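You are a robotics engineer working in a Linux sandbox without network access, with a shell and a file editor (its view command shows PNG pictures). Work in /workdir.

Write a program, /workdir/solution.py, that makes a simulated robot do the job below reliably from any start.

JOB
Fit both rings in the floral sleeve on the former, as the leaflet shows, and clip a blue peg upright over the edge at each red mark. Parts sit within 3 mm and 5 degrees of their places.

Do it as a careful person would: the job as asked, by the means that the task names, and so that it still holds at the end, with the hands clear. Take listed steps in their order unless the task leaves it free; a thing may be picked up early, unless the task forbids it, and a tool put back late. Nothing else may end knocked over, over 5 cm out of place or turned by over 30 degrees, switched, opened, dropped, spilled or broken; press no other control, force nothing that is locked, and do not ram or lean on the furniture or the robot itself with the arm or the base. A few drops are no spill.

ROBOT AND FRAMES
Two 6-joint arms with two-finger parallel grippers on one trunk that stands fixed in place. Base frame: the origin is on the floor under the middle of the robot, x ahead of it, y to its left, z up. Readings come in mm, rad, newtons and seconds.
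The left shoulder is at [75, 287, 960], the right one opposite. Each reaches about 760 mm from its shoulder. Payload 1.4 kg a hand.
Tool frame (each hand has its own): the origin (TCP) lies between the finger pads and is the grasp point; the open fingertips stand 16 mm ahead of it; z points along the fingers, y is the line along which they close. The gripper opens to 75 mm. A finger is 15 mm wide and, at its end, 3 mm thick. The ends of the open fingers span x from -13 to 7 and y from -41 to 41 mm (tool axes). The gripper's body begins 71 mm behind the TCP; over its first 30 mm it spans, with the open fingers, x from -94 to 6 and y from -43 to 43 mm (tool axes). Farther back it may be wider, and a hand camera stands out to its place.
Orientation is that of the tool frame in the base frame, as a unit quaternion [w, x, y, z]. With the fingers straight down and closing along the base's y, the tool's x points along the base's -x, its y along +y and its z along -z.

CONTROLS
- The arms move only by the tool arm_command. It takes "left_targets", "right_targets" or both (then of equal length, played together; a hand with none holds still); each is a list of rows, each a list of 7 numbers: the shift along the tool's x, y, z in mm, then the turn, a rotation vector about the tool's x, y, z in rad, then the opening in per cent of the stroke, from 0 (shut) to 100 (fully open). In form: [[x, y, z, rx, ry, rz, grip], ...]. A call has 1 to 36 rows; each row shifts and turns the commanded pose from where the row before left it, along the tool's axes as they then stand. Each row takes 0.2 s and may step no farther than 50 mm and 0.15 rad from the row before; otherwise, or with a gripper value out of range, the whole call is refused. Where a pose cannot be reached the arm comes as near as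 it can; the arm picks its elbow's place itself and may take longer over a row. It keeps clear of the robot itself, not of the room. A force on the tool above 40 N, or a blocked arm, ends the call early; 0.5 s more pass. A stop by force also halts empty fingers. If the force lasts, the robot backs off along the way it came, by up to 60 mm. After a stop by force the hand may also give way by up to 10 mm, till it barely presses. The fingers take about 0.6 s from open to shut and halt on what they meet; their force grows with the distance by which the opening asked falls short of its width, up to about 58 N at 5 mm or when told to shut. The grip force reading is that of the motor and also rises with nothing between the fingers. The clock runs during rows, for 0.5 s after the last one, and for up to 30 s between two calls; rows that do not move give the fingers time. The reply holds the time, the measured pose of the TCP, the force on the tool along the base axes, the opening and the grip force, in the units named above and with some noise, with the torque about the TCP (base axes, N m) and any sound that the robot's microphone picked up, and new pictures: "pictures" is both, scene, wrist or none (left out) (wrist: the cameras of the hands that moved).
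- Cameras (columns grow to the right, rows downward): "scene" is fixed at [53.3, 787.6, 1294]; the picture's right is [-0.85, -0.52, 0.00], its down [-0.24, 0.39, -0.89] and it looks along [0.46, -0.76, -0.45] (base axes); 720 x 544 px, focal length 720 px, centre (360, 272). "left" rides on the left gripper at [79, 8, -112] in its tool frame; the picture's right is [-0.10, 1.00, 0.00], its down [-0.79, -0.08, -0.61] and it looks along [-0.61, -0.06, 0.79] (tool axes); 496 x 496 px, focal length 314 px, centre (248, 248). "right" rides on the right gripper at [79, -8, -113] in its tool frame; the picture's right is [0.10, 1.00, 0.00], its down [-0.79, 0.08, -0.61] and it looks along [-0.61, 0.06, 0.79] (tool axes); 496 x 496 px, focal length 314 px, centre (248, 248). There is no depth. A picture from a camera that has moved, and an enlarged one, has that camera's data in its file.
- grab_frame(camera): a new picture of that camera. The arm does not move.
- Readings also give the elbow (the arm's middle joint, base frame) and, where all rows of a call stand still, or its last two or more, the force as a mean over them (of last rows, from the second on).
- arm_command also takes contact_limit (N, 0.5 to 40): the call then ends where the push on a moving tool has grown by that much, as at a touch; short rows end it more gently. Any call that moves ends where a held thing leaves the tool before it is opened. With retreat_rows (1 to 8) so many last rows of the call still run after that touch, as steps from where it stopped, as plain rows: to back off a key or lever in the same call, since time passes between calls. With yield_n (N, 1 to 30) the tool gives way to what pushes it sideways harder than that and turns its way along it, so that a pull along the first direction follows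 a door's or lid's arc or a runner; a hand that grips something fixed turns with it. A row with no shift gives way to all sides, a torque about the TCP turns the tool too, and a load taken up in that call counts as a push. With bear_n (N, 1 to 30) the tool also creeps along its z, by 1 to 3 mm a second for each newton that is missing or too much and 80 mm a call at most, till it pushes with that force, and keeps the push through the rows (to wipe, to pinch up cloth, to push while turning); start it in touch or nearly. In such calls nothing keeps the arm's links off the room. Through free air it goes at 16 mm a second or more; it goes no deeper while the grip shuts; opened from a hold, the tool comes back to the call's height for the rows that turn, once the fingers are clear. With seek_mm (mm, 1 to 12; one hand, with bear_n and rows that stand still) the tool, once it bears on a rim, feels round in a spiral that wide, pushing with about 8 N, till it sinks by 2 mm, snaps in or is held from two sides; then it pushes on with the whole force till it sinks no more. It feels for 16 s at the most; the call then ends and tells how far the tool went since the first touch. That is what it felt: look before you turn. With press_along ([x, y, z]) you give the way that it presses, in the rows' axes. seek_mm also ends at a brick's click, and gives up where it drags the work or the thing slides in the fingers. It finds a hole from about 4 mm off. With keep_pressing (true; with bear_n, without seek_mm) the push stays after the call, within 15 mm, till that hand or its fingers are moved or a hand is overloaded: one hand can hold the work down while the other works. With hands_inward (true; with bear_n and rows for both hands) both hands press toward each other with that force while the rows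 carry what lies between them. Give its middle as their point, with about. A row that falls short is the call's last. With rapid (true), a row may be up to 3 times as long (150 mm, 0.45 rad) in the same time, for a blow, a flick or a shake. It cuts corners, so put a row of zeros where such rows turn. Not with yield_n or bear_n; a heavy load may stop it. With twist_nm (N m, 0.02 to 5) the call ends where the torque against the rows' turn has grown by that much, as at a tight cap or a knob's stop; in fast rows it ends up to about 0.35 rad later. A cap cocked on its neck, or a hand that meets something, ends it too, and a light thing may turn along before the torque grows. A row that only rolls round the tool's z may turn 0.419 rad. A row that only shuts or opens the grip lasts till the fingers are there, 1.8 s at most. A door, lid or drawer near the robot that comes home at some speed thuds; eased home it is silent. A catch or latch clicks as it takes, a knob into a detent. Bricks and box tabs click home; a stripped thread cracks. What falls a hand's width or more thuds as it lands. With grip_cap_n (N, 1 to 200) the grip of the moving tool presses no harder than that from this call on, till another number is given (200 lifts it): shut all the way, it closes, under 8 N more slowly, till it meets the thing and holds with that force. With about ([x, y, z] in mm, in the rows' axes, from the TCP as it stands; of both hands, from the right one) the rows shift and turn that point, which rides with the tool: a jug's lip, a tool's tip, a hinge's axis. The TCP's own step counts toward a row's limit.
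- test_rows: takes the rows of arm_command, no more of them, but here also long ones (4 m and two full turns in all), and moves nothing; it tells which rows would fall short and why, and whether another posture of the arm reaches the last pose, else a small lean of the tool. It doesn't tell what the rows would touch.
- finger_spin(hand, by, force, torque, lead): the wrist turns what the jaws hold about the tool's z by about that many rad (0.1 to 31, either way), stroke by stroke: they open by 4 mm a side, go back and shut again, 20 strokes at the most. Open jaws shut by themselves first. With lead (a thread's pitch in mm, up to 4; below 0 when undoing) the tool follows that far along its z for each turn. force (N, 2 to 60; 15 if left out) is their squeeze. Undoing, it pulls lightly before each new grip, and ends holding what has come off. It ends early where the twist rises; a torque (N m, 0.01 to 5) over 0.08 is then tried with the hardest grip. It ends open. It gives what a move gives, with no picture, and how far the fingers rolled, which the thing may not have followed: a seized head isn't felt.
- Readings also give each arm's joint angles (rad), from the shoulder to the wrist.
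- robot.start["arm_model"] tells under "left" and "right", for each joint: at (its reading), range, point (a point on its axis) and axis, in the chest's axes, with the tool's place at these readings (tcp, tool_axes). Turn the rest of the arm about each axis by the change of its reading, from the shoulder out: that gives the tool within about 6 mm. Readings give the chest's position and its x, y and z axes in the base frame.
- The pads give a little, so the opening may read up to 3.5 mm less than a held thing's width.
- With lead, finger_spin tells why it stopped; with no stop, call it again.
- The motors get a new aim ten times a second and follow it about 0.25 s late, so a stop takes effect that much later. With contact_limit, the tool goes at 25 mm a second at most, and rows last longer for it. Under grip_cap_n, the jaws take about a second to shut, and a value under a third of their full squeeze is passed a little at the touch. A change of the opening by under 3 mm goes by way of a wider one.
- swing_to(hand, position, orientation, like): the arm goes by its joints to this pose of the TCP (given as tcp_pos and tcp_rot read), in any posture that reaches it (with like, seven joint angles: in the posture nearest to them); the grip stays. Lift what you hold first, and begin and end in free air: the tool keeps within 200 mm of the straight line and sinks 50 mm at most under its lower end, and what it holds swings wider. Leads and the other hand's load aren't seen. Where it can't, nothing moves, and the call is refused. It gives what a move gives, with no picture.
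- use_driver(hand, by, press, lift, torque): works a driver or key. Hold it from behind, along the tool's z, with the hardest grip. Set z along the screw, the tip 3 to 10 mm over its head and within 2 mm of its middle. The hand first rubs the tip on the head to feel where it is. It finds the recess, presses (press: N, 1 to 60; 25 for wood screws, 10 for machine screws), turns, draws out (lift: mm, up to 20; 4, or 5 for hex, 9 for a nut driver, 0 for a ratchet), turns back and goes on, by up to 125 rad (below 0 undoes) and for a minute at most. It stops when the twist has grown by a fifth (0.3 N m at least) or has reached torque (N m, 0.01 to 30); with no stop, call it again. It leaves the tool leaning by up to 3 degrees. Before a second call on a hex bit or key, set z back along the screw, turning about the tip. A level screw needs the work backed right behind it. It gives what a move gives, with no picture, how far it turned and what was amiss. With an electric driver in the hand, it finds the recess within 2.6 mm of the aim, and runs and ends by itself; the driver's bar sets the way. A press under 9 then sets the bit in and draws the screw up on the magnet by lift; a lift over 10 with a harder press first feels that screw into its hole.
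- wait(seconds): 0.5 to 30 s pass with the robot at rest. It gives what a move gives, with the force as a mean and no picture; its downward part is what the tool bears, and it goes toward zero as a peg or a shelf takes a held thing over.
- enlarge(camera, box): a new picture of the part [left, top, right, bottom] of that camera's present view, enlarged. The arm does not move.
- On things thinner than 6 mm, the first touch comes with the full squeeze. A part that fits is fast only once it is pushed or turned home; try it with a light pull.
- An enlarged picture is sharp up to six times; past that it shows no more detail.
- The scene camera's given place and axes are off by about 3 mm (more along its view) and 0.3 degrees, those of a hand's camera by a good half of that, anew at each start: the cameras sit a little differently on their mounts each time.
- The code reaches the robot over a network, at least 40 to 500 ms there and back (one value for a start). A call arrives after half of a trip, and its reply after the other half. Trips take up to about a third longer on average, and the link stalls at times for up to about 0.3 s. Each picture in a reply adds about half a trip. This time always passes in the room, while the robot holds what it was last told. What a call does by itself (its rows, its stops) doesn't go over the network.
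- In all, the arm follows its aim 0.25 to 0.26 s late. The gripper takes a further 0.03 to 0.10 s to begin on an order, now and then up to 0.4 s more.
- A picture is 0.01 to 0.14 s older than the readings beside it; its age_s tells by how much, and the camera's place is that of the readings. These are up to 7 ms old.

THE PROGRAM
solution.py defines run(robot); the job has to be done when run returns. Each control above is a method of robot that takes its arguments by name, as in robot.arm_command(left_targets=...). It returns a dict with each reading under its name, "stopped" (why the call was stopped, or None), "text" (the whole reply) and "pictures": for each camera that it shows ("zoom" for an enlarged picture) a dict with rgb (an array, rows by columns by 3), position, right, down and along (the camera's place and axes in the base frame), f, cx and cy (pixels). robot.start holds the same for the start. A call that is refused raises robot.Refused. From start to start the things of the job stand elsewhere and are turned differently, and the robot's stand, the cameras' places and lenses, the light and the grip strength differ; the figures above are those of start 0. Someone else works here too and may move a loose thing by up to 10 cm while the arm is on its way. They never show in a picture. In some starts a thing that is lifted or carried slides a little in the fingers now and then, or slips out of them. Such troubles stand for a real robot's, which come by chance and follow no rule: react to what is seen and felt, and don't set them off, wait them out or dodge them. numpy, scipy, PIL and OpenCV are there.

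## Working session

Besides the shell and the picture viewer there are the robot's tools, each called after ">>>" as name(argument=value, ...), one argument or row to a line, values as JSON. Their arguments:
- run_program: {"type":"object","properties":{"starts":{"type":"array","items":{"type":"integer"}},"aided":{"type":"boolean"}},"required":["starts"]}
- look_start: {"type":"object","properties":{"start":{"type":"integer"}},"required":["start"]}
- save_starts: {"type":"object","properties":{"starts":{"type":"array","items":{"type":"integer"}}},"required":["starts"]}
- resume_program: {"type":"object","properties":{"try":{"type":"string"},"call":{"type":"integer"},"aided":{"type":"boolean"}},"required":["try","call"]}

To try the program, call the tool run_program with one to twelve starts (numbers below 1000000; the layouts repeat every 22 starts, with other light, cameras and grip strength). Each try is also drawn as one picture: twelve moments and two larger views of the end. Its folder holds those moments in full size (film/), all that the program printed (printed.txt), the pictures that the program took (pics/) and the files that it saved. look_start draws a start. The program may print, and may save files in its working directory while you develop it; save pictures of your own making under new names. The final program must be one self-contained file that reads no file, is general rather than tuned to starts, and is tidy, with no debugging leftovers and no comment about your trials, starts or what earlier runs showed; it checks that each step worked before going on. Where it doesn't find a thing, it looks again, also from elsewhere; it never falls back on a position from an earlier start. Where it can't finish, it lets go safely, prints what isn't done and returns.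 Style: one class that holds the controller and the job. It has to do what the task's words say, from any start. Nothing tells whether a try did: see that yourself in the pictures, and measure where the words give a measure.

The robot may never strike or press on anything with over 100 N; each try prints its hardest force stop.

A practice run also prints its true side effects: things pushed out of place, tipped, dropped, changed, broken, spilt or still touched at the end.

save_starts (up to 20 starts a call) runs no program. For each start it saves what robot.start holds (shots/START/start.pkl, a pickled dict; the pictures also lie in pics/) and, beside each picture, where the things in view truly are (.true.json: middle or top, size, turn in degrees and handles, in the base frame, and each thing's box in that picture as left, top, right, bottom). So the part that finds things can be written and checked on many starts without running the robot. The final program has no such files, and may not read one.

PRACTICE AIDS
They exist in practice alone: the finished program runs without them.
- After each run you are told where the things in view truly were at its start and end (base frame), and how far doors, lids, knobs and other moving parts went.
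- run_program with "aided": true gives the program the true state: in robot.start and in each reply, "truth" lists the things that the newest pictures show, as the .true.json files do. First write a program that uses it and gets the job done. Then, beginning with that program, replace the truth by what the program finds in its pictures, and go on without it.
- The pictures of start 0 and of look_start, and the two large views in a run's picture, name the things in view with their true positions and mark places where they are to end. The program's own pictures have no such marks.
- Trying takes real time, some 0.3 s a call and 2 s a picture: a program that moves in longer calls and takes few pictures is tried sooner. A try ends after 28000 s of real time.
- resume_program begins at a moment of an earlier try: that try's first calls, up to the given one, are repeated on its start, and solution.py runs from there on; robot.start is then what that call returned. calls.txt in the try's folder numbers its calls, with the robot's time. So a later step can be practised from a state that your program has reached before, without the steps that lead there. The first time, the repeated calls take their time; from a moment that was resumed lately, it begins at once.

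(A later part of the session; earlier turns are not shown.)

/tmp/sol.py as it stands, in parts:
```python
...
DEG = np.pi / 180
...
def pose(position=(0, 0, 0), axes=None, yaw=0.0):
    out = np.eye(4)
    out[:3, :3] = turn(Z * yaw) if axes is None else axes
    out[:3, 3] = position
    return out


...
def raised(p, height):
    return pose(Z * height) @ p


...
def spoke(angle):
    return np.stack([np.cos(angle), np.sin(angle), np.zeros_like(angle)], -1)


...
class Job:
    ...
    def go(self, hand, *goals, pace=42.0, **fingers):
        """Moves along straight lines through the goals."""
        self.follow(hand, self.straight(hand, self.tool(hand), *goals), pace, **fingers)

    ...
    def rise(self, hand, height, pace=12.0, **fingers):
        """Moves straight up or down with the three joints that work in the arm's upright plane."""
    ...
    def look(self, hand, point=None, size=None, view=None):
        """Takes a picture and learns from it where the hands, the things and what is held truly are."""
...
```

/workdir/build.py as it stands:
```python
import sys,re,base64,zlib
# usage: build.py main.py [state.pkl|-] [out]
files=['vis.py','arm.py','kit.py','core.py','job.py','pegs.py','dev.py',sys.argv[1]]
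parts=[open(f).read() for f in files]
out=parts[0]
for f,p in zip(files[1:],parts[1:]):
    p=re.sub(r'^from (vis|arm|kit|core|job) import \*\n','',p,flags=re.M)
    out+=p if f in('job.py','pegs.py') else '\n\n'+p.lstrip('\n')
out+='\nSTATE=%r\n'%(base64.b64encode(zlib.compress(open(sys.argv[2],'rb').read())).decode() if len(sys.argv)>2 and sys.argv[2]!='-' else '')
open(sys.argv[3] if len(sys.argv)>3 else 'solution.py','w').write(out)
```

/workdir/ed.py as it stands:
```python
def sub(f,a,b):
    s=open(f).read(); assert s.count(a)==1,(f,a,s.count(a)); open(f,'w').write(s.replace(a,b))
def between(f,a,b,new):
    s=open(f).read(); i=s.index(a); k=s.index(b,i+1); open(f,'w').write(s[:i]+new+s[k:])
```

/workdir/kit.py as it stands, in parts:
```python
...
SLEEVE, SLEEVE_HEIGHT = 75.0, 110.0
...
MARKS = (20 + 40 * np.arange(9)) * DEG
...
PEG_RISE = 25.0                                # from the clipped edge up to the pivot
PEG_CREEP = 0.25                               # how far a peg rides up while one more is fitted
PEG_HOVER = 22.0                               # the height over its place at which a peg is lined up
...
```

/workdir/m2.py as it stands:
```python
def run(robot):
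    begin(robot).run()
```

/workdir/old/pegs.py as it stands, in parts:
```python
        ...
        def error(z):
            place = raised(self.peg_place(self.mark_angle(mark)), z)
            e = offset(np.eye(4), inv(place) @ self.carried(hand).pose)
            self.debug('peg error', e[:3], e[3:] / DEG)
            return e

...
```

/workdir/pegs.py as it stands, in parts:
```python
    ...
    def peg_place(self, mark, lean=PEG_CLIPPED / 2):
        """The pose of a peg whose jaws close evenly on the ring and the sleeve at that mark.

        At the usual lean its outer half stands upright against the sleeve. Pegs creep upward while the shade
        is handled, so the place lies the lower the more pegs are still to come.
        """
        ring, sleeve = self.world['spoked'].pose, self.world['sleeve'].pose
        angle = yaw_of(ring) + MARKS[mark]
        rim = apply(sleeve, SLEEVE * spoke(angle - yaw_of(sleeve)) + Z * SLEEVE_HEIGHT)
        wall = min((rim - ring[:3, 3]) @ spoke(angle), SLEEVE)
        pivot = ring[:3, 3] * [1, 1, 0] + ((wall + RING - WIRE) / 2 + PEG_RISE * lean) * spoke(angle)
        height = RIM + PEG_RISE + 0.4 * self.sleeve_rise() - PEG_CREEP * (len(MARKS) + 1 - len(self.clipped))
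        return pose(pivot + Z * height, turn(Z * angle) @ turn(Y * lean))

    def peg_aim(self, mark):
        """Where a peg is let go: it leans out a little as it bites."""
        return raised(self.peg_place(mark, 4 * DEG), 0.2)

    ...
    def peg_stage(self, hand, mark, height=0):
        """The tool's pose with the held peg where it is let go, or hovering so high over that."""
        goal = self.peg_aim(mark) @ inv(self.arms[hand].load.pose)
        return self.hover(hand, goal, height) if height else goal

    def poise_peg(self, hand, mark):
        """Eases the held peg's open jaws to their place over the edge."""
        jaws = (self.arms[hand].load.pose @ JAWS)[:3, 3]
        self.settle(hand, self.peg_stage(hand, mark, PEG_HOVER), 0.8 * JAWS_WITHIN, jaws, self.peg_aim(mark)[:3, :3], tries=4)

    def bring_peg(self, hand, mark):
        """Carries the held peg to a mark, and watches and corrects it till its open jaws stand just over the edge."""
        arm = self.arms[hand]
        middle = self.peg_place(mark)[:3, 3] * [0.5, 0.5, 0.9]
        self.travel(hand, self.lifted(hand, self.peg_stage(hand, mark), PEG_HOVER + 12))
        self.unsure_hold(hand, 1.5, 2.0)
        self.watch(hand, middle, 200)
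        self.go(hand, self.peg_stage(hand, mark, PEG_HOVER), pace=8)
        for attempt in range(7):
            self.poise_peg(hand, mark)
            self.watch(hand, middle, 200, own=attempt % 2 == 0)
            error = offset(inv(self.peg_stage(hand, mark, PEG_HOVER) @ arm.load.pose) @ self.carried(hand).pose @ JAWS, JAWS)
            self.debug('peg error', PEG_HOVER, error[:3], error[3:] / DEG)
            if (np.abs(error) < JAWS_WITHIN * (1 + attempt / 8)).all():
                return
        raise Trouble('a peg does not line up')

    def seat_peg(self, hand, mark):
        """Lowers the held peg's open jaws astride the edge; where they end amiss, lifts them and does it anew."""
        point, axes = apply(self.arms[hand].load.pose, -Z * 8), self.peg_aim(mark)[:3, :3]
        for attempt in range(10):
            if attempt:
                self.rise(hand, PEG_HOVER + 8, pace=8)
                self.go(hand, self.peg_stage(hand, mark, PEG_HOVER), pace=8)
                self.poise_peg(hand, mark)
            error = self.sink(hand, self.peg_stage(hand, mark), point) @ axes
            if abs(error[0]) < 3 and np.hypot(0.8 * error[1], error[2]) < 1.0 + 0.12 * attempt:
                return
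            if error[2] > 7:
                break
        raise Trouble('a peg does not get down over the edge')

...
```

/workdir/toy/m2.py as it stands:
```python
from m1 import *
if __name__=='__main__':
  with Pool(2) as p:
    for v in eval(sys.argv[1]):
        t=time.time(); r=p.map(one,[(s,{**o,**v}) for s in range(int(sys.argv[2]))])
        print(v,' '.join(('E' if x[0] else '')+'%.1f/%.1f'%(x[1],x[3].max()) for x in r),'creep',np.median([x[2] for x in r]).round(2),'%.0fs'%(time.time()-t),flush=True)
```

```bash
cd /workdir && python3 tm.py '048*'; ls runs/048_start0 | grep -v "^L" | head -20; cat pz.py | head -40
```

```text
== 048_start0
  179 t231 s+0(+0.3) -3.5   .    .    .    .    .    .    .    .  peg4[-0.7 -0.5 -1.2|+0 -0] turn +1.2 -0.9
  214 t284 s+0(-0.1) -2.5 -2.5   .    .    .    .    .    .    .  peg5[-0.4 +0.1 -1.1|-0 -1] turn -0.5
  237 t323 s+0(+0.6) -2.5 -2.5 -0.5   .    .    .    .    .    .  peg6[-0.6 +0.5 +0.6|+0 -0] +0.4
  278 t380 s+0(+0.6) -2.5 -2.5 -0.5 -3.5   .    .    .    .    .  peg7[-0.3 +0.1 -2.0|+0 -0] turn SURPRISE right [-0.03 -0.66 -3.29] [-0.19  0.34 -0 -0.8
  317 t450 s+1(+0.6) -1.5 -1.5 -0.5 -2.5 -0.5   .    .    .    .  peg8[+0.4 +0.3 +0.4|-0 -0] turn hold +0.5
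  348 t509 s+1(+0.9) -1.5 -1.5 -0.5 -2.5 -0.5 -0.5   .    .    .  peg0[+0.4 -0.6 +0.4|+0 +0] hold +0.8
  399 t593 s+2(+1.4) +0.5 -0.5 +0.5 -1.5 +0.5 +0.5 -1.5   .    .  peg1[+0.8 -0.3 -0.8|+0 +0] turn hold +1.5 -0.1
  446 t671 s+2(+1.7) -0.5 -0.5 +0.5 -0.5 +1.5 +1.5 +0.5 -0.5   .  peg2[+0.5 +0.4 -0.8|-1 +0] turn hold +0.1
  487 t743 s+2(+2.5) +1.5 +1.5 +2.5 -0.5 +0.5 +0.5 -0.5 -0.5 +0.5 peg3[+1.2 -0.2 +0.3|+0 +0] hold -0.1
       end s+1(+1.1) -0.5 -0.5 +0.5 -1.5 +0.5 +1.5 +0.5 +0.5 +0.5  PRESS
== 048_start11
  228 t218 s+0(+0.3) -2.5   .    .    .    .    .    .    .    .  peg4[-0.5 +0.2 -1.1|+0 -0] turn +16.8 TROUBLE a peg does not get down over the edge +2.0 -0.6
  268 t267 s+0(-0.5) -2.5 -2.5   .    .    .    .    .    .    .  peg5[-0.3 -0.5 -1.6|-1 -0] turn -0.7
  304 t313 s+0(+0.6) -2.5 -2.5 -1.5   .    .    .    .    .    .  peg6[-0.3 +2.0 -0.0|-1 -0] -2.9 -1.5 +0.5
  355 t382 s+0(+0.9) -0.5 -2.5 -0.5 -1.5   .    .    .    .    .  peg7[-0.3 +1.6 -1.2|+1 +0] turn -2.4 -0.4 +1.3 -0.6
  401 t448 s+1(+0.2) +2.5 -1.5 -0.5 +1.5 -2.5   .    .    .    .  peg8[+0.1 +0.2 -2.7|+1 -0] turn hold -1.1 -0.8
  442 t497 s+1(+0.1) +2.5 -0.5 +0.5 +1.5 -1.5   .    .    .    .  peg8[+0.4 +0.8 -1.3|+0 +0] hold +1.4 -1.2 -1.9 +0.4
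  480 t556 s+1(+1.5) +2.5 -0.5 +0.5 +1.5 -1.5 -0.5   .    .    .  peg0[+0.5 +1.9 -0.3|-1 +1] hold +0.2
  536 t636 s+1(+1.7) +3.5 +0.5 +0.5 +2.5 -1.5 +0.5 -0.5   .    .  peg1[+0.8 +1.0 -0.5|-0 +1] turn hold -0.4
  618 t749 s+2(+1.8) +3.5 +0.5 +1.5 +3.5 +0.5 +2.5 +1.5 +0.5   .  peg2[+1.0 +0.1 -0.9|-2 -0] turn hold +5.1 -1.4 +4.5 -1.7 +15.8 TROUBLE a peg does not get down over the edge hold +1.9 -0.2
  670 t824 s+3(+2.9) +5.5 +2.5 +2.5 +3.5 +0.5 +1.5 +1.5 +0.5 +1.5 peg3[+0.8 +0.3 +0.2|-2 -0] hold +3.1 -1.2 +0.1
       end s+1(+0.7) +3.5 +1.5 +1.5 +3.5 +0.5 +2.5 +2.5 +1.5 -0.5  PRESS
== 048_start2
  170 t196 s+0(+0.2) -1.5   .    .    .    .    .    .    .    .  peg4[-0.7 -0.9 +0.6|+0 -1] turn -2.4 +0.6
  206 t245 s+0(+0.1) -1.5 -1.5   .    .    .    .    .    .    .  peg5[-0.9 +0.2 +0.0|+0 -0] turn +0.3
  230 t282 s+0(+0.4) -1.5 -1.5 -0.5   .    .    .    .    .    .  peg6[-0.6 +0.1 +1.7|-0 -1] +0.9
  263 t326 s+0(+0.6) -0.5 -1.5 +0.5 -1.5   .    .    .    .    .  peg7[-0.2 +0.3 -0.2|-0 -1] turn -0.1
  311 t397 s+1(+0.1) +0.5 -0.5 +0.5 -0.5 -3.5   .    .    .    .  peg8[+0.3 -1.4 -0.5|+0 +1] turn hold -0.4
  345 t455 s+1(+1.0) +0.5 -0.5 +0.5 -0.5 -2.5 -0.5   .    .    .  peg0[+0.3 -0.5 +0.1|-0 +0] hold +2.1 -0.5
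  384 t517 s+1(+1.3) +1.5 -0.5 +0.5 -0.5 -2.5 -0.5 -0.5   .    .  peg1[+1.0 -0.2 -0.5|-0 +1] turn hold +1.4 +0.1
  446 t610 s+2(+1.2) +2.5 +0.5 +1.5 +0.5 -0.5 +1.5 +1.5 -0.5   .  peg2[+0.5 -1.3 -1.8|-1 +1] turn hold +15.8 TROUBLE a peg does not get down over the edge hold -1.1 -0.9
  481 t657 s+2(+1.4) +2.5 +0.5 +1.5 +0.5 -0.5 +1.5 +1.5 +0.5   .  peg2[+1.2 -0.6 -1.2|-1 +0] hold +5.1 -0.5
  530 t731 s+2(+2.5) +3.5 +2.5 +2.5 +1.5 -0.5 +1.5 +1.5 +0.5 -0.5 peg3[+1.2 -0.0 -1.7|-1 -0] hold +2.4 +1.9 -1.4 -1.3
       end s+1(+1.1) +2.5 +1.5 +1.5 +0.5 -0.5 +1.5 +1.5 +0.5 -1.5  PRESS
== 048_start9
  172 t235 s+0(+0.7) -2.5   .    .    .    .    .    .    .    .  peg4[-0.6 -0.7 -0.8|-0 -1] turn -0.0
  212 t305 s+0(+0.7) -2.5 -1.5   .    .    .    .    .    .    .  peg5[-0.5 -0.1 +0.2|+0 -1] turn -2.2 +0.7
  239 t349 s+0(+0.6) -2.5 -0.5 -2.5   .    .    .    .    .    .  peg6[+0.0 -0.1 -1.3|+0 -0] +0.8 +1.5 -1.0
  268 t398 s+0(+0.7) -1.5 -0.5 -2.5 -1.5   .    .    .    .    .  peg7[-0.3 -0.8 -0.5|-0 -0] turn +0.5
  302 t459 s+1(+1.0) -1.5 -0.5 -1.5 -0.5 -0.5   .    .    .    .  peg8[+0.2 -1.2 -0.0|+0 -0] turn +0.5
  332 t513 s+1(+1.0) -0.5 -0.5 -1.5 -0.5 -0.5 -0.5   .    .    .  peg0[+0.7 -0.8 -0.6|-0 +1] hold +0.1
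  382 t597 s+2(+1.6) +0.5 +1.5 -0.5 +0.5 +0.5 +0.5 -0.5   .    .  peg1[+0.9 -0.0 -0.6|-0 +1] turn hold -1.3 +2.0 +0.4
  458 t734 s+1(+1.2) +1.5 +1.5 -0.5 +0.5 +1.5 +1.5 +1.5 -2.5   .  peg2[+1.1 +0.2 -3.1|-0 +1] turn turn +0.4 -1.4 -1.2 -1.2 PRESS
  478 t762 s+1(+1.5) +1.5 +1.5 -0.5   .  +1.5 +1.5 +1.5 +0.5   .  peg2[+0.9 -0.5 -0.3|+0 +1] -0.1
  509 t817 s+1(+1.6) +2.5 +2.5 +0.5 +1.5 +1.5 +1.5 +1.5 +0.5 -1.5 peg3[+1.1 +0.2 -1.0|-2 +0] hold +0.6
       end s+1(+1.4) +2.5 +2.5 -0.5 +0.5 +1.5 +1.5 +1.5 +0.5 -1.5  PRESS
calls.txt
film
film.png
log.txt
pics
printed.txt
sends.txt
solution.py
import glob,re,sys,numpy as np
np.set_printoptions(precision=2,suppress=True,linewidth=200)
num=lambda s:[float(x) for x in re.findall(r'-?\d+\.?\d*',s)]
rows=[]
for f in sorted(glob.glob(f'/workdir/runs/{sys.argv[1]}/log.txt')):
    true={}; sunk=None; mark=None; n=0; ns=0; tz=np.nan; wait=False; rise=0
    for l in open(f):
        b=l.split('] ',1)[-1]
        if b.startswith('TRUE'):
            true={int(k):float(z) for k,z in re.findall(r'(\d):([+-][\d.]+)',b)}; sz=num(b)[2] if 'None' not in b else np.nan
        elif '##### clip_peg' in b: mark=int(b.split()[-1]); hand=b.split()[-2]; n+=1; ns=0
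        elif '#####' in b and 'press' not in b: mark=None
        elif b.startswith('SUNK') and mark is not None: sunk=num(b)[:3]; tz=true.get(mark,np.nan); ns+=1; rise0=rise
        elif b.startswith('RISE'): rise=num(b)[0]
        elif b.startswith('peg placed') and mark is not None and sunk:
            v=num(b); rows.append([int(re.search(r'(\d+)_',f[14:])[1]),int(re.search(r'start(\d+)',f)[1]),n,ns,sunk[2],tz,true.get(mark,np.nan),v[3],rise0,rise,sz-829,v[1],v[2],*v[4:7]]); sunk=None
r=np.array(rows); r=r[np.isfinite(r).all(1)&(abs(r[:,6])<6)&(r[:,9]<3.5)]
tgt0=0.4*r[:,8]-.25*(11-r[:,2])+.2; tgt=0.4*r[:,9]-.25*(10-r[:,2])
def st(n,x): print(f'{n:34s} mean {x.mean():5.2f} sd {x.std():.2f}  max {abs(x).max():.1f}')
print(len(r),'sinks per peg',r[:,3].mean())
st('sunk z by readings',r[:,4]); st('true held - (target+sunk)',r[:,5]-tgt0-r[:,4]); st('true after - true held',r[:,6]-r[:,5]); st('true after - (target+sunk)',r[:,6]-tgt0-r[:,4])
st('true after - vision after',r[:,6]-r[:,7]-tgt); st('rise est - true',r[:,9]-r[:,10])
for k,nm in enumerate(('radial','tang','lean side','lean out','twist')): st(nm,r[:,11+k])
for run in sorted({(a,b) for a,b in r[:,:2]}):
    m=(r[:,:2]==run).all(1); print(np.array(run,int),'true-(tgt+sunk)',(r[:,6]-tgt0-r[:,4])[m].round(1),'true-vis',(r[:,6]-r[:,7]-tgt)[m].round(1))
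```

```bash
cd /workdir && grep -h "plan [0-9]" runs/048*/log.txt; for s in 0 11 2 9; do echo == $s; grep -E "SUNK left|fetch left" runs/048_start$s/log.txt | cut -c1-170; done; python3 pz.py '048*'
```

```text
[137 t170] plan 190.0 120.0 left
[172 t158] plan 200.0 120.0 left
[131 t144] plan 190.0 120.0 left
[137 t179] plan 160.0 120.0 right
== 0
[185 t245] SUNK left ahead,side,up [ 1.3  0.6 -0.6] [ 0.2 -0.3  0.1] spare 32 trail [  0. -17.   1.  -1.  -1.  -0.]
[190 t252] fetch left 0 46.0 -85.0
[209 t280] SUNK left ahead,side,up [-0.1  0.1 -0.5] [0.  0.3 0.8] spare 39 trail [ -0. -20.  10. -13.   2.   3.]
[283 t394] SUNK left ahead,side,up [1.8 0.6 0.6] [ 0.2 -0.2  0.1] spare 31 trail [  0. -17.   5.  -3.  -1.   1.]
[288 t401] fetch left 1 46.0 -85.0
[309 t435] SUNK left ahead,side,up [0.2 1.8 0.5] [ 0.4 -2.7  0. ] spare 43 trail [ -1. -17.   6. -10.  -5.   0.]
[405 t607] SUNK left ahead,side,up [0.6 0.2 0.9] [0.4 0.1 0.1] spare 31 trail [  1. -19.  12. -13.  -0.   3.]
[410 t615] fetch left 2 46.0 -80.0
[438 t657] SUNK left ahead,side,up [0.6 1.5 0.1] [-0.4 -0.   0.1] spare 38 trail [  2. -20.  14. -17.  -1.   3.]
== 11
[234 t230] SUNK left ahead,side,up [ 0.   0.5 -0.5] [ 0.9 -0.8  0.2] spare 37 trail [ -1. -16.   1.  -3.  -2.  -4.]
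[239 t237] fetch left 0 56.0 -85.0
[263 t264] SUNK left ahead,side,up [ 0.3  0.6 -0.7] [ 0.3 -0.6  0.3] spare 43 trail [  1. -19.   8. -10.   1.  -0.]
[360 t394] SUNK left ahead,side,up [-0.4 -1.4  3.3] [ 2.2 -1.2  0.2] spare 34 trail [  1. -23.  27. -20.  -0.  -1.]
[366 t402] fetch left 1 56.0 -85.0
[389 t430] SUNK left ahead,side,up [-0.1  1.1 -1.1] [-0.1 -0.5  0.2] spare 35 trail [  0. -13.  -5.  -2.  -1.   1.]
[393 t434] SUNK left ahead,side,up [ 0.5  0.6 -0.8] [ 0.  -0.1 -0.2] spare 32 trail [  1. -16.  -0.  -3.  -1.  -0.]
[424 t471] SUNK left ahead,side,up [-1.3  0.2  1.4] [-0.1 -0.3  0.7] spare 41 trail [  0. -14.   6. -15.  -4.   1.]
[428 t476] SUNK left ahead,side,up [-1.7  1.1 -1.2] [ 0.2 -0.2  0.2] spare 43 trail [ -1. -12.  -4.  -9.  -2.  -1.]
[431 t480] SUNK left ahead,side,up [-1.2  0.7 -1.9] [ 0.4 -0.2 -0.1] spare 42 trail [  0. -12. -10.   1.  -1.  -1.]
[434 t484] SUNK left ahead,side,up [-0.9  0.9  0.4] [ 0.2  0.1 -0.1] spare 40 trail [ -1. -12.  -3.  -8.  -1.  -2.]
[542 t648] SUNK left ahead,side,up [-2.   1.4  0.9] [ 1.3 -0.7  0. ] spare 35 trail [ -3. -12.  -2. -10.  -2.  -4.]
[547 t655] fetch left 2 56.0 -80.0
[570 t686] SUNK left ahead,side,up [-0.2  0.7  5.1] [-0.1 -0.6  0.1] spare 43 trail [  0. -10.   8. -14.  -7.  -0.]
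[573 t691] SUNK left ahead,side,up [-0.3  0.1 -1.4] [-0.1 -0.3 -0.1] spare 43 trail [ -1. -19.   8. -12.  -0.   1.]
[577 t696] SUNK left ahead,side,up [-0.3  0.8  4.5] [ 0.1 -0.6  0. ] spare 43 trail [ 0. -5. -1. -7. -2.  1.]
[581 t700] SUNK left ahead,side,up [ 0.6  0.3 -1.7] [-0.  -0.6 -0. ] spare 44 trail [ -0. -16.  -2.   2.  -4.   1.]
[584 t704] SUNK left ahead,side,up [ 6.1 -3.3 15.8] [ 1.3 -2.  -0.2] spare 40 trail [-1. -3. 17.  9. -2.  1.]
[606 t730] SUNK left ahead,side,up [0.6 1.1 1.9] [ 0.4 -1.   0.4] spare 47 trail [  2. -15.  15. -18.  -4.   1.]
[610 t735] SUNK left ahead,side,up [-0.4  1.2 -0.2] [ 0.  -0.8 -0.1] spare 47 trail [  0. -11.   4. -11.  -6.   1.]
== 2
[176 t209] SUNK left ahead,side,up [-0.9  0.3 -1.2] [ 0.1 -0.4  0. ] spare 36 trail [ -1. -19.   7. -13.   1.  -1.]
[181 t216] fetch left 0 52.0 -85.0
[201 t242] SUNK left ahead,side,up [0.2 0.  0.3] [-0.  -0.1 -0. ] spare 47 trail [ -0. -17.   6.  -9.  -1.   1.]
[271 t341] SUNK left ahead,side,up [0.7 0.7 0.8] [ 0.1 -0.1  0.1] spare 34 trail [  1. -24.  24. -27.   1.  -0.]
[276 t348] fetch left 1 52.0 -85.0
[303 t384] SUNK left ahead,side,up [ 1.2  1.2 -0.4] [-0.1  0.2 -0.1] spare 47 trail [  2. -19.   8. -10.  -0.   3.]
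[390 t530] SUNK left ahead,side,up [ 1.3  0.9 -0.4] [0.1 0.1 0. ] spare 33 trail [  2. -18.   4.  -5.   3.   5.]
[395 t536] fetch left 2 52.0 -80.0
[415 t566] SUNK left ahead,side,up [ 4.4 -3.8 15.8] [ 1.2 -1.7 -0.1] spare 47 trail [ 1. -3. 22. -3. -2.  5.]
[434 t591] SUNK left ahead,side,up [ 0.3  0.2 -1.1] [-0.  -0.  -0.2] spare 50 trail [ -0. -23.  17. -18.  -2.   4.]
[438 t596] SUNK left ahead,side,up [ 0.9  0.5 -0.9] [-0.1 -0.  -0.3] spare 49 trail [ -1. -19.   6.  -7.  -2.   3.]
[467 t635] SUNK left ahead,side,up [1.  1.3 5.1] [ 0.3 -0.3 -0.1] spare 49 trail [ 2. -6.  1. -5. -4.  5.]
[473 t643] SUNK left ahead,side,up [ 0.9  1.5 -0.5] [-0.3 -0.2 -0.3] spare 50 trail [  3. -14.   2.  -6.  -3.   1.]
== 9
[178 t250] SUNK left ahead,side,up [0.1 0.7 2.2] [ 0.1 -0.6  0.1] spare 39 trail [  1. -15.  12. -18.   1.   1.]
[274 t414] SUNK left ahead,side,up [0.9 1.1 0.9] [ 0.4 -0.7  0. ] spare 42 trail [  2. -15.   7.  -8.   1.  -0.]
[401 t632] SUNK left ahead,side,up [0.3 0.6 0.8] [ 0.4 -0.7 -0.1] spare 43 trail [  2. -15.   9. -12.   3.   0.]
39 sinks per peg 2.2051282051282053
sunk z by readings                 mean -0.10 sd 0.58  max 1.3
true held - (target+sunk)          mean -0.04 sd 0.74  max 2.4
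true after - true held             mean -0.08 sd 0.73  max 2.0
true after - (target+sunk)         mean -0.12 sd 0.76  max 2.4
true after - vision after          mean  0.28 sd 0.64  max 1.8
rise est - true                    mean  0.12 sd 0.51  max 0.9
radial                             mean  0.23 sd 0.64  max 1.2
tang                               mean -0.02 sd 0.76  max 2.0
lean side                          mean -0.24 sd 0.71  max 2.1
lean out                           mean  0.02 sd 0.58  max 1.3
twist                              mean -0.06 sd 1.71  max 3.9
[48  0] true-(tgt+sunk) [-0.3 -0.1  0.9 -1.4  0.1 -0.5 -1.  -0.6  0.2] true-vis [-0.2  0.6  0.4 -0.2  0.1 -0.3 -0.5  0.1 -0.6]
[48  2] true-(tgt+sunk) [ 0.2  0.1  0.3  0.  -2.   1.  -0.2  0.4  1.1  0.5] true-vis [ 0.   0.4 -0.6 -0.  -1.8  0.   0.2  1.3  1.6  0.4]
[48  9] true-(tgt+sunk) [-0.2 -0.4  0.  -0.7  0.   0.1 -0.5 -1.4  0.7 -2.4] true-vis [ 0.3  0.   0.3  0.2  0.4  0.7  0.2  0.6  0.7 -0.9]
[48 11] true-(tgt+sunk) [ 0.4  0.1 -0.   0.4 -0.8 -0.7  0.3  0.1  0.6  1. ] true-vis [0.7 1.3 0.  0.8 1.4 1.  0.2 0.  1.1 0.4]
```

```bash
cd /workdir && awk '/##### clip_peg left 2/,/##### clip_peg right 3/' runs/048_start11/log.txt | grep -vE "LEVERS" | cut -c1-175 | head -90
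```

```text
[547 t655] ##### clip_peg left 2
[547 t655] fetch left 2 56.0 -80.0
[548 t655] TRUE sleeve [684.0, 41.0, 831.0] ring [685.  40. 888.] 0:+0.5 1:+0.5 4:+3.5 5:+0.5 6:+0.5 7:+2.5 8:-0.5
[550 t662]   L169l sc0.69 [-0.5 -0.2 -0.4][ 0.  -0.1 -0. ] board:237/0.87 2:56/0.96
[554 t666]    settled 3 [ 0.5 -1.2  1.3] [-0.2 -0.4 -0.2]
[555 t666] HEARD thud lift_peg rise follow play send
[555 t667] grip 5.9 50.8
[556 t667] TRUE sleeve [684.0, 41.0, 831.0] ring [685.  40. 888.] 0:+0.5 1:+0.5 2:+27.5 4:+3.5 5:+0.5 6:+0.5 7:+2.5 8:-0.5
[558 t673]   L170l sc0.71 [0.6 2.7 0.5][ 0.1 -0.1  0.3] former:72/0.79 sleeve:63/0.84 spoked:200/0.94 1:67/1.00 5:57/0.86 4:45/0.91
[558 t673]   L170l sc0.64 [ 0.4 -0.1 -2.4][-0.4 -0.5 -0.9] load:55/0.82
[559 t673]   L171r sc0.61 [-0.   0.1 -0.2][ 0.   0.1 -0. ] board:15/0.93 former:111/0.77 sleeve:110/0.92 spoked:268/0.72 8:60/0.58 0:51/0.92 7:46/0.70 6:39/0.54 1:1/1.00 5:44/
[559 t673]   L171r sc0.79 [0.3 0.1 0.3][-0.1  1.5 -0.2] load:44/0.98
[560 t673] TRUE sleeve [684.0, 41.0, 831.0] ring [685.  40. 888.] 0:+0.5 1:+0.5 2:+18.5 4:+3.5 5:+0.5 6:+0.5 7:+2.5 8:-0.5
[561 t675] TRUE sleeve [684.0, 41.0, 831.0] ring [685.  40. 888.] 0:+0.5 1:+0.5 2:+20.5 4:+3.5 5:+0.5 6:+0.5 7:+2.5 8:-0.5
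[562 t675] TRUE sleeve [684.0, 41.0, 831.0] ring [685.  40. 888.] 0:+0.5 1:+0.5 2:+21.5 4:+3.5 5:+0.5 6:+0.5 7:+2.5 8:-0.5
[562 t676]    settled 2 [-0.7 -0.2  0.8] [-0.   0.1 -0. ]
[564 t677]   L172l sc0.69 [-0.4 -1.9 -0.1][ 0.  -0.  -0.2] former:74/0.86 sleeve:69/0.88 spoked:210/0.88 8:7/0.43 6:22/0.45 1:54/0.96 5:56/0.96 4:47/0.87
[564 t677]   L172l sc0.70 [ 0.1 -0.  -0.1][-0.  -0.   0.1] load:51/0.88
[565 t677]   L173r sc0.61 [ 0.1  0.2 -0.1][ 0.  0. -0.] board:15/1.00 former:111/0.78 sleeve:110/0.89 spoked:267/0.72 8:60/0.57 0:48/0.92 7:47/0.70 6:39/0.56 1:1/1.00 5:44/0.8
[565 t677]   L173r sc0.79 [ 0.3 -0.   0. ][ 0.   0.  -0.4] load:38/0.95
[565 t677] peg error 22.0 [-0.94  0.75 -0.86] [ 0.06 -0.13 -0.46]
[565 t677] ## hold down
[566 t677] TRUE sleeve [684.0, 41.0, 831.0] ring [685.  40. 888.] 0:+0.5 1:+0.5 2:+22.5 4:+3.5 5:+0.5 6:+0.5 7:+2.5 8:-0.5
[568 t682]   L174r sc0.56 [-0.7 -0.4  0. ][ 0.  -0.1 -0.1] board:16/1.00 sleeve:78/0.81 spoked:12/0.17 8:57/0.47 0:50/0.88 7:36/0.83 6:51/0.73 5:14/1.00 4:25/0.76
[568 t682]   L175r sc0.67 [-1.5 -1.7 -1. ][ 0.1 -0.1  0. ] board:16/1.00 sleeve:82/0.83 8:59/0.85 0:50/0.92 7:36/0.86 6:51/0.82 1:11/1.00 5:13/1.00 4:24/0.67
[568 t682] WIDE
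[568 t682]   L175r sc-1.00 [0. 0. 0.][0. 0. 0.] 
[568 t682] press place right 59.36 78.94 122.98 11.98
[568 t682]    settled 0 [-0.2 -1.3 -3.5] [0.1 0.1 0.2]
[569 t684]    settled 0 [ 2.7 -0.8 -3.2] [ 0.  -0.6 -0.1]
[570 t684] TRUE sleeve [684.0, 41.0, 831.0] ring [685.  40. 888.] 0:+0.5 1:+0.5 2:+5.5 4:+3.5 5:+0.5 6:+0.5 7:+2.5 8:-0.5
[570 t686] SUNK left ahead,side,up [-0.2  0.7  5.1] [-0.1 -0.6  0.1] spare 43 trail [  0. -10.   8. -14.  -7.  -0.]
[571 t686] TRUE sleeve [684.0, 41.0, 831.0] ring [685.  40. 888.] 0:+0.5 1:+0.5 2:+32.5 4:+3.5 5:+0.5 6:+0.5 7:+2.5 8:-0.5
[572 t688] TRUE sleeve [684.0, 41.0, 831.0] ring [685.  40. 888.] 0:+0.5 1:+0.5 2:+24.5 4:+3.5 5:+0.5 6:+0.5 7:+2.5 8:-0.5
[572 t689]    settled 0 [ 0.2  0.5 -1.1] [ 0.3 -0.1 -0.1]
[573 t689] TRUE sleeve [684.0, 41.0, 831.0] ring [685.  40. 888.] 0:+0.5 1:+0.5 2:-0.5 4:+3.5 5:+0.5 6:+0.5 7:+2.5 8:-0.5
[573 t691] SUNK left ahead,side,up [-0.3  0.1 -1.4] [-0.1 -0.3 -0.1] spare 43 trail [ -1. -19.   8. -12.  -0.   1.]
[574 t691] TRUE sleeve [684.0, 41.0, 831.0] ring [685.  40. 888.] 0:+1.5 1:+0.5 2:+23.5 4:+3.5 5:+0.5 6:+0.5 7:+2.5 8:-0.5
[575 t692] TRUE sleeve [684.0, 41.0, 831.0] ring [685.  40. 888.] 0:+1.5 1:+0.5 2:+21.5 4:+3.5 5:+0.5 6:+0.5 7:+2.5 8:-0.5
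[576 t693] TRUE sleeve [684.0, 41.0, 831.0] ring [685.  40. 888.] 0:+1.5 1:+0.5 2:+25.5 4:+3.5 5:+0.5 6:+0.5 7:+2.5 8:-0.5
[576 t694]    settled 1 [ 0.9  1.1 -2.4] [ 0.3 -0.1  0.2]
[577 t694] TRUE sleeve [684.0, 41.0, 831.0] ring [685.  40. 888.] 0:+0.5 1:+0.5 2:+5.5 4:+4.5 5:+0.5 6:+1.5 7:+2.5 8:-0.5
[577 t696] SUNK left ahead,side,up [-0.3  0.8  4.5] [ 0.1 -0.6  0. ] spare 43 trail [ 0. -5. -1. -7. -2.  1.]
[578 t696] TRUE sleeve [684.0, 41.0, 831.0] ring [685.  40. 888.] 0:+1.5 1:+0.5 2:+29.5 4:+4.5 5:+0.5 6:+1.5 7:+2.5 8:-0.5
[579 t697] TRUE sleeve [684.0, 41.0, 831.0] ring [685.  40. 888.] 0:+1.5 1:+0.5 2:+19.5 4:+4.5 5:+0.5 6:+1.5 7:+2.5 8:-0.5
[580 t698]    settled 1 [-0.2 -0.2  2.6] [0.  0.1 0.2]
[581 t698] TRUE sleeve [684.0, 41.0, 831.0] ring [685.  40. 888.] 0:+0.5 1:+0.5 2:-1.5 4:+4.5 5:+1.5 6:+1.5 7:+2.5 8:-0.5
[581 t700] SUNK left ahead,side,up [ 0.6  0.3 -1.7] [-0.  -0.6 -0. ] spare 44 trail [ -0. -16.  -2.   2.  -4.   1.]
[582 t700] TRUE sleeve [684.0, 41.0, 831.0] ring [685.  40. 888.] 0:+1.5 1:+0.5 2:+27.5 4:+4.5 5:+1.5 6:+1.5 7:+2.5 8:-0.5
[583 t702] TRUE sleeve [684.0, 41.0, 831.0] ring [685.  40. 888.] 0:+1.5 1:+0.5 2:+21.5 4:+4.5 5:+1.5 6:+1.5 7:+2.5 8:-0.5
[583 t703]    settled 0 [-0.5  0.4  1.9] [-0.3 -0.1 -0.2]
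[584 t703] TRUE sleeve [684.0, 40.0, 831.0] ring [685.  40. 889.] 0:+0.5 1:-0.5 2:+17.5 4:+4.5 5:+2.5 6:+2.5 7:+4.5 8:+0.5
[584 t704] SUNK left ahead,side,up [ 6.1 -3.3 15.8] [ 1.3 -2.  -0.2] spare 40 trail [-1. -3. 17.  9. -2.  1.]
[584 t704] TROUBLE a peg does not get down over the edge
[585 t704] TRUE sleeve [684.0, 40.0, 831.0] ring [685.  40. 889.] 0:+0.5 1:+0.5 2:+17.5 4:+5.5 5:+2.5 6:+2.5 7:+4.5 8:+0.5
[586 t706] TRUE sleeve [684.0, 41.0, 831.0] ring [686.  40. 889.] 0:+0.5 1:+0.5 2:+17.5 4:+5.5 5:+2.5 6:+2.5 7:+3.5 8:-0.5
[587 t710] TRUE sleeve [684.0, 41.0, 831.0] ring [686.  40. 889.] 0:+0.5 1:+0.5 2:+39.5 4:+5.5 5:+2.5 6:+2.5 7:+3.5 8:-0.5
[588 t711] TRUE sleeve [684.0, 41.0, 831.0] ring [686.  40. 889.] 0:+0.5 1:+0.5 2:+71.5 4:+5.5 5:+2.5 6:+2.5 7:+3.5 8:-0.5
[589 t712] TRUE sleeve [684.0, 41.0, 831.0] ring [686.  40. 889.] 0:+0.5 1:+0.5 2:+40.5 4:+5.5 5:+2.5 6:+2.5 7:+3.5 8:-0.5
[590 t713] TRUE sleeve [684.0, 41.0, 831.0] ring [686.  40. 889.] 0:+0.5 1:+0.5 2:+39.5 4:+5.5 5:+2.5 6:+2.5 7:+3.5 8:-0.5
[591 t714]   L176l sc0.71 [-0.6 -1.2  0.4][ 0.4 -0.1 -0.2] former:32/0.62 sleeve:58/0.93 spoked:161/0.95 6:16/1.00 1:64/0.97 5:58/0.98 4:51/0.94
[591 t714]   L176l sc0.69 [ 0.3  0.2 -0.4][ 0.4 -0.  -0. ] load:52/0.85
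[592 t714]   L177r sc0.57 [-0.9  0.3 -0.1][ 0.  0. -0.] board:13/0.92 former:95/0.78 sleeve:113/0.65 spoked:268/0.73 8:76/0.79 0:58/0.95 7:45/0.69 6:43/0.37 1:9/0.67 5:42/0.90
[592 t714]   L178r sc0.60 [-1.4  0.2 -0.2][ 0.   0.  -0.1] board:13/0.92 former:95/0.77 sleeve:112/0.69 spoked:268/0.72 8:77/0.78 0:58/0.93 7:45/0.71 6:40/0.42 1:9/1.00 5:40/0
[592 t714]   L178r sc0.81 [-0.6  0.1  0.3][-0.1  0.4  0.6] load:52/0.96
[593 t714] TRUE sleeve [684.0, 41.0, 831.0] ring [686.  40. 889.] 0:+0.5 1:+0.5 2:+22.5 4:+5.5 5:+2.5 6:+2.5 7:+3.5 8:-0.5
[594 t716] TRUE sleeve [684.0, 41.0, 831.0] ring [686.  40. 889.] 0:+0.5 1:+0.5 2:+21.5 4:+5.5 5:+2.5 6:+2.5 7:+3.5 8:-0.5
[595 t717] TRUE sleeve [684.0, 41.0, 831.0] ring [686.  40. 889.] 0:+0.5 1:+0.5 2:+19.5 4:+5.5 5:+2.5 6:+2.5 7:+3.5 8:-0.5
[595 t718]    settled 2 [-0.9 -0.8  3.1] [ 0.1 -0.1  0.3]
[597 t719]   L179l sc0.72 [0.1 0.6 0.2][ 0.1 -0.   0. ] former:79/0.95 sleeve:71/0.86 spoked:201/0.91 8:6/0.17 6:6/1.00 1:51/1.00 5:55/0.98 4:45/0.96
[597 t719]   L179l sc0.67 [ 0.1 -0.1 -0. ][-0.  -0.   0.1] load:55/0.84
[598 t719]   L180r sc0.58 [-0.5 -0.  -0.2][-0.  0. -0.] board:13/0.92 former:95/0.80 sleeve:117/0.68 spoked:267/0.73 8:77/0.77 0:49/0.88 7:45/0.71 6:46/0.35 1:13/0.77 5:43/0.8
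[598 t719]   L181r sc0.60 [-0.3  0.1 -0.2][-0. -0. -0.] board:13/0.92 former:97/0.81 sleeve:122/0.69 spoked:267/0.72 8:76/0.78 0:47/0.87 7:45/0.73 6:46/0.41 1:11/1.00 5:40/0.9
[598 t719]   L181r sc0.77 [-0.1  0.1  0.1][ 0.  -0.1 -0.3] load:40/0.95
[598 t719] peg error 22.0 [ 1.45  0.27 -2.85] [-0.12  0.08 -0.52]
[599 t720]    settled 1 [-0.9 -0.7  2.7] [ 0.1 -0.1  0.5]
[601 t721]   L182r sc0.58 [-0.1 -0.  -0.1][ 0.  0. -0.] board:9/0.89 former:95/0.81 sleeve:117/0.70 spoked:266/0.74 8:77/0.77 0:49/0.88 7:45/0.69 6:46/0.33 1:13/0.77 5:43/0.86
[601 t721]   L183r sc0.61 [-0.3 -0.3  0.1][ 0.  0. -0.] board:9/0.89 former:94/0.81 sleeve:117/0.66 spoked:267/0.73 8:77/0.77 0:48/0.90 7:45/0.98 6:35/0.46 1:11/0.91 5:44/0.91
[601 t721]   L183r sc0.75 [-0.3  0.  -0.3][ 0.   0.1 -0.3] load:40/0.95
[601 t721] peg error 22.0 [ 0.93  1.08 -3.08] [-0.03  0.08 -0.68]
[601 t721] ## hold down
[604 t726]   L184r sc0.58 [-0.7 -0.6 -1.9][ 0.3  0.  -0.3] board:20/1.00 sleeve:84/0.83 spoked:24/0.17 8:63/0.70 0:50/0.92 7:37/0.76 6:50/0.80 5:15/0.93 4:25/0.56
[604 t726]   L185r sc0.64 [-1.4 -1.7 -2.2][ 0.3 -0.1 -0.2] board:19/1.00 sleeve:85/0.86 spoked:50/0.54 8:61/0.69 0:49/0.94 7:38/0.89 6:51/0.82 1:11/1.00 5:14/1.00 4:25/1.00
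[604 t726]   L185r sc-1.00 [0. 0. 0.][0. 0. 0.] 
[604 t726] press place right 59.79 75.55 118.64 12.24
[604 t726]    settled 0 [-0.   1.9 -0.9] [-0.1  0.1  0.4]
[605 t728]    settled 0 [ 2.  -0.6 -3.7] [ 0.3 -0.5  0.2]
[606 t728] TRUE sleeve [684.0, 41.0, 831.0] ring [686.  40. 889.] 0:+0.5 1:+0.5 2:+2.5 4:+5.5 5:+2.5 6:+2.5 7:+3.5 8:-0.5
[606 t730] SUNK left ahead,side,up [0.6 1.1 1.9] [ 0.4 -1.   0.4] spare 47 trail [  2. -15.  15. -18.  -4.   1.]
[607 t730] TRUE sleeve [684.0, 41.0, 831.0] ring [686.  40. 889.] 0:+0.5 1:+0.5 2:+32.5 4:+5.5 5:+2.5 6:+2.5 7:+3.5 8:-0.5
```

```bash
cd /workdir && grep -B14 -A3 -m1 "TROUBLE a peg does not get" <(grep -vE "LEVERS" runs/048_start2/log.txt) | cut -c1-165; echo; grep -B16 -A3 -m1 "TROUBLE a peg does not get" <(grep -vE "LEVERS" runs/048_start11/log.txt) | cut -c1-165; grep -h "SUNK" runs/04[4-8]*/log.txt | awk '{gsub(/[\[\]]/," "); if ($8>7) print}' | cut -c1-120; grep -h "SUNK" runs/04[4-8]*/log.txt | wc -l
```

```text
[406 t555]    settled 1 [-0.7  0.1 -0.2] [-0.   0.1 -0.4]
[408 t556]   L120l sc0.71 [-0.6 -1.3 -0.3][-0.   0.1 -0.2] former:83/0.78 sleeve:69/0.90 spoked:215/0.92 8:4/0.00 6:23/0.96 1:70/1.00 5:58/0.90 4:45/0.96
[408 t556]   L120l sc0.65 [ 0.1 -0.1 -0.2][-0.2  0.   0.1] load:58/0.83
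[409 t556]   L121r sc0.69 [-0.1 -0.2  0.1][0. 0. 0.] board:45/1.00 former:183/0.86 sleeve:132/0.92 spoked:263/0.80 8:72/0.92 0:57/0.98 7:61/0.74 6:44/0.80 1:1/1.00 5
[409 t556]   L121r sc0.78 [-0.1  0.   0.1][ 0.1 -0.  -0.3] load:52/0.92
[409 t556] peg error 22.0 [-0.78  0.95 -0.32] [ 0.12 -0.02  0.04]
[409 t556] ## hold down
[412 t561]   L122r sc0.67 [-0.1 -0.8 -0.6][ 0.   0.  -0.1] board:40/1.00 sleeve:82/0.94 spoked:17/0.47 8:63/0.73 0:50/0.90 7:37/0.97 6:49/0.90 1:5/0.00 5:16/0.88 4:2
[412 t561]   L122r sc-1.00 [0. 0. 0.][0. 0. 0.] 
[412 t561] press place right 59.33 127.11 114.69 11.5
[413 t562]    settled 1 [ 0.4 -0.2  1. ] [ 0.1  0.2 -0.2]
[414 t564]    settled 0 [ 0.8  1.8 -3.4] [ 0.2 -0.3  0.3]
[415 t564] TRUE sleeve [634.0, -9.0, 831.0] ring [635.  -9. 889.] 0:-0.5 1:-0.5 2:+16.5 4:+2.5 5:+1.5 6:+2.5 7:+1.5 8:-1.5
[415 t566] SUNK left ahead,side,up [ 4.4 -3.8 15.8] [ 1.2 -1.7 -0.1] spare 47 trail [ 1. -3. 22. -3. -2.  5.]
[415 t566] TROUBLE a peg does not get down over the edge
[417 t568] TRUE sleeve [634.0, -9.0, 831.0] ring [635.  -9. 889.] 0:-0.5 1:-0.5 2:+16.5 4:+2.5 5:+2.5 6:+3.5 7:+1.5 8:-1.5
[418 t572] TRUE sleeve [634.0, -9.0, 831.0] ring [635.  -9. 888.] 0:+0.5 1:+0.5 2:+35.5 4:+2.5 5:+1.5 6:+2.5 7:+0.5 8:-1.5
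[419 t573] TRUE sleeve [634.0, -9.0, 831.0] ring [635.  -9. 888.] 0:+0.5 1:+0.5 2:+67.5 4:+2.5 5:+1.5 6:+2.5 7:+0.5 8:-1.5

[193 t189]   L54l sc0.69 [-0.1 -0.6 -0.3][-0.1 -0.   0.2] board:108/0.99 former:250/0.86 sleeve:244/0.85 spoked:325/0.88
[193 t189]   L54l sc0.73 [-0.7 -0.8  0.1][ 0.1 -0.1 -0.1] load:57/0.91
[194 t189] TRUE sleeve [682.0, 42.0, 829.0] ring [683.  42. 889.] 4:+19.5
[194 t190]    settled 0 [ 0.4 -0.5  0.7] [ 0.1 -0.2 -0.2]
[196 t191]   L55r sc0.67 [ 1.5 -1.6 -0.4][-0.2  0.  -0.4] board:117/0.88 former:57/0.86 sleeve:72/0.82 spoked:156/0.87
[196 t191]   L55r sc0.72 [0.2 0.1 0. ][-0. -0. -0.] load:73/0.90
[197 t191]   L56l sc0.69 [ 0.3 -0.   0. ][-0.   0.   0.1] board:102/0.97 former:250/0.86 sleeve:240/0.87 spoked:322/0.89
[197 t191]   L56l sc0.70 [-0.2 -0.3  0.1][ 0.  -0.1  0.3] load:58/0.88
[197 t191] peg error 22.0 [-2.59  1.31 -1.14] [0.01 0.3  0.14]
[198 t191] TRUE sleeve [682.0, 42.0, 829.0] ring [683.  42. 889.] 4:+18.5
[198 t192]    settled 1 [ 0.6 -1.3  1.9] [-0.1  0.1  0.2]
[200 t193]   L57l sc0.70 [0.2 0.1 0.1][-0.  0.  0.] board:100/0.99 former:245/0.87 sleeve:236/0.87 spoked:317/0.89
[200 t193]   L57l sc0.71 [-0.  -0.7  0.3][-0.1 -0.   0. ] load:57/0.89
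[200 t193] peg error 22.0 [-0.86  1.79 -1.72] [ 0.23  0.05 -0.09]
[201 t193] TRUE sleeve [683.0, 42.0, 829.0] ring [683.  41. 888.] 4:+15.5
[201 t195] SUNK right ahead,side,up [ 4.5 -2.9 16.8] [ 0.9 -2.2  0.1] spare 31 trail [ 2. -6. 23. -2.  3. -3.]
[201 t195] TROUBLE a peg does not get down over the edge
[202 t195] TRUE sleeve [683.0, 42.0, 829.0] ring [683.  41. 888.] 4:+26.5
[203 t196] TRUE sleeve [683.0, 42.0, 829.0] ring [683.  41. 888.] 4:+59.5
[204 t198] TRUE sleeve [683.0, 42.0, 829.0] ring [683.  41. 888.] 4:+34.5
 573 t745  SUNK right ahead,side,up   1.2 -1.2 15.5    0.4 -0.  -0.   spare 6 trail    0.   9.   5. -10.  -2.   5. 
 584 t756  SUNK right ahead,side,up  0.2 0.6 8.5    0.2 -0.2  0.3  spare 10 trail  -1.  6. -8. -7. -2.  3. 
 201 t195  SUNK right ahead,side,up   4.5 -2.9 16.8    0.9 -2.2  0.1  spare 31 trail   2. -6. 23. -2.  3. -3. 
 584 t704  SUNK left ahead,side,up   6.1 -3.3 15.8    1.3 -2.  -0.2  spare 40 trail  -1. -3. 17.  9. -2.  1. 
 415 t566  SUNK left ahead,side,up   4.4 -3.8 15.8    1.2 -1.7 -0.1  spare 47 trail   1. -3. 22. -3. -2.  5. 
468
```

```bash
cd /workdir && python3 - <<'EOF'
from ed import *
sub('kit.py','''PEG_CREEP = 0.25                               # how far a peg rides up while one more is fitted''','''PEG_CREEP = 1.15                               # how far a peg rides up while the next is fitted''')
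sub('pegs.py','''PEG_CREEP * (len(MARKS) + 1 - len(self.clipped))''','''PEG_CREEP * np.sqrt(len(MARKS) - len({mark, *self.clipped}))''')
sub('pegs.py','''spoke(angle), SLEEVE)
''','''spoke(angle), SLEEVE + 1.2)
''')
sub('pegs.py','''        """Where a peg is let go: it leans out a little as it bites."""
        return raised(self.peg_place(mark, 4 * DEG), 0.2)''','''        """Where a peg is let go: its outer jaw must clear the sleeve's edge, and it leans out a little as it bites."""
        return self.peg_place(mark, 4 * DEG) @ pose([0.5, 0, 0.2])''')
sub('pegs.py','''                self.go(hand, self.peg_stage(hand, mark, PEG_HOVER), pace=8)
                self.poise_peg(hand, mark)
''','''                self.go(hand, self.peg_stage(hand, mark, PEG_HOVER), pace=8)
                self.look(hand)
                self.poise_peg(hand, mark)
''')
sub('pegs.py','1.0 + 0.12 * attempt','1.1 + 0.12 * attempt')
sub('pegs.py','''            if error[2] > 7:
''','''            if error[2] > 9:
                self.rise(hand, 15)
''')
EOF
python3 build.py m2.py; ls runs/048_start0/film | head -20; grep -h -B30 "SUNK" runs/04[4-8]*/log.txt | grep "peg error" | awk '{gsub(/[\[\]]/," "); print $6}' | python3 -c "
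import sys,numpy as np
x=np.array([float(l) for l in sys.stdin]); print(len(x),x.mean(),np.percentile(x,[2,10,25,50,75,90,98]))"
```

```text
00_0s.png
01_37s.png
02_61s.png
03_96s.png
04_137s.png
05_194s.png
06_243s.png
07_335s.png
08_466s.png
09_605s.png
10_671s.png
11_781s.png
264 -0.4902272727272728 [-2.7966 -1.754  -1.05   -0.38    0.21    0.66    1.6636]
```

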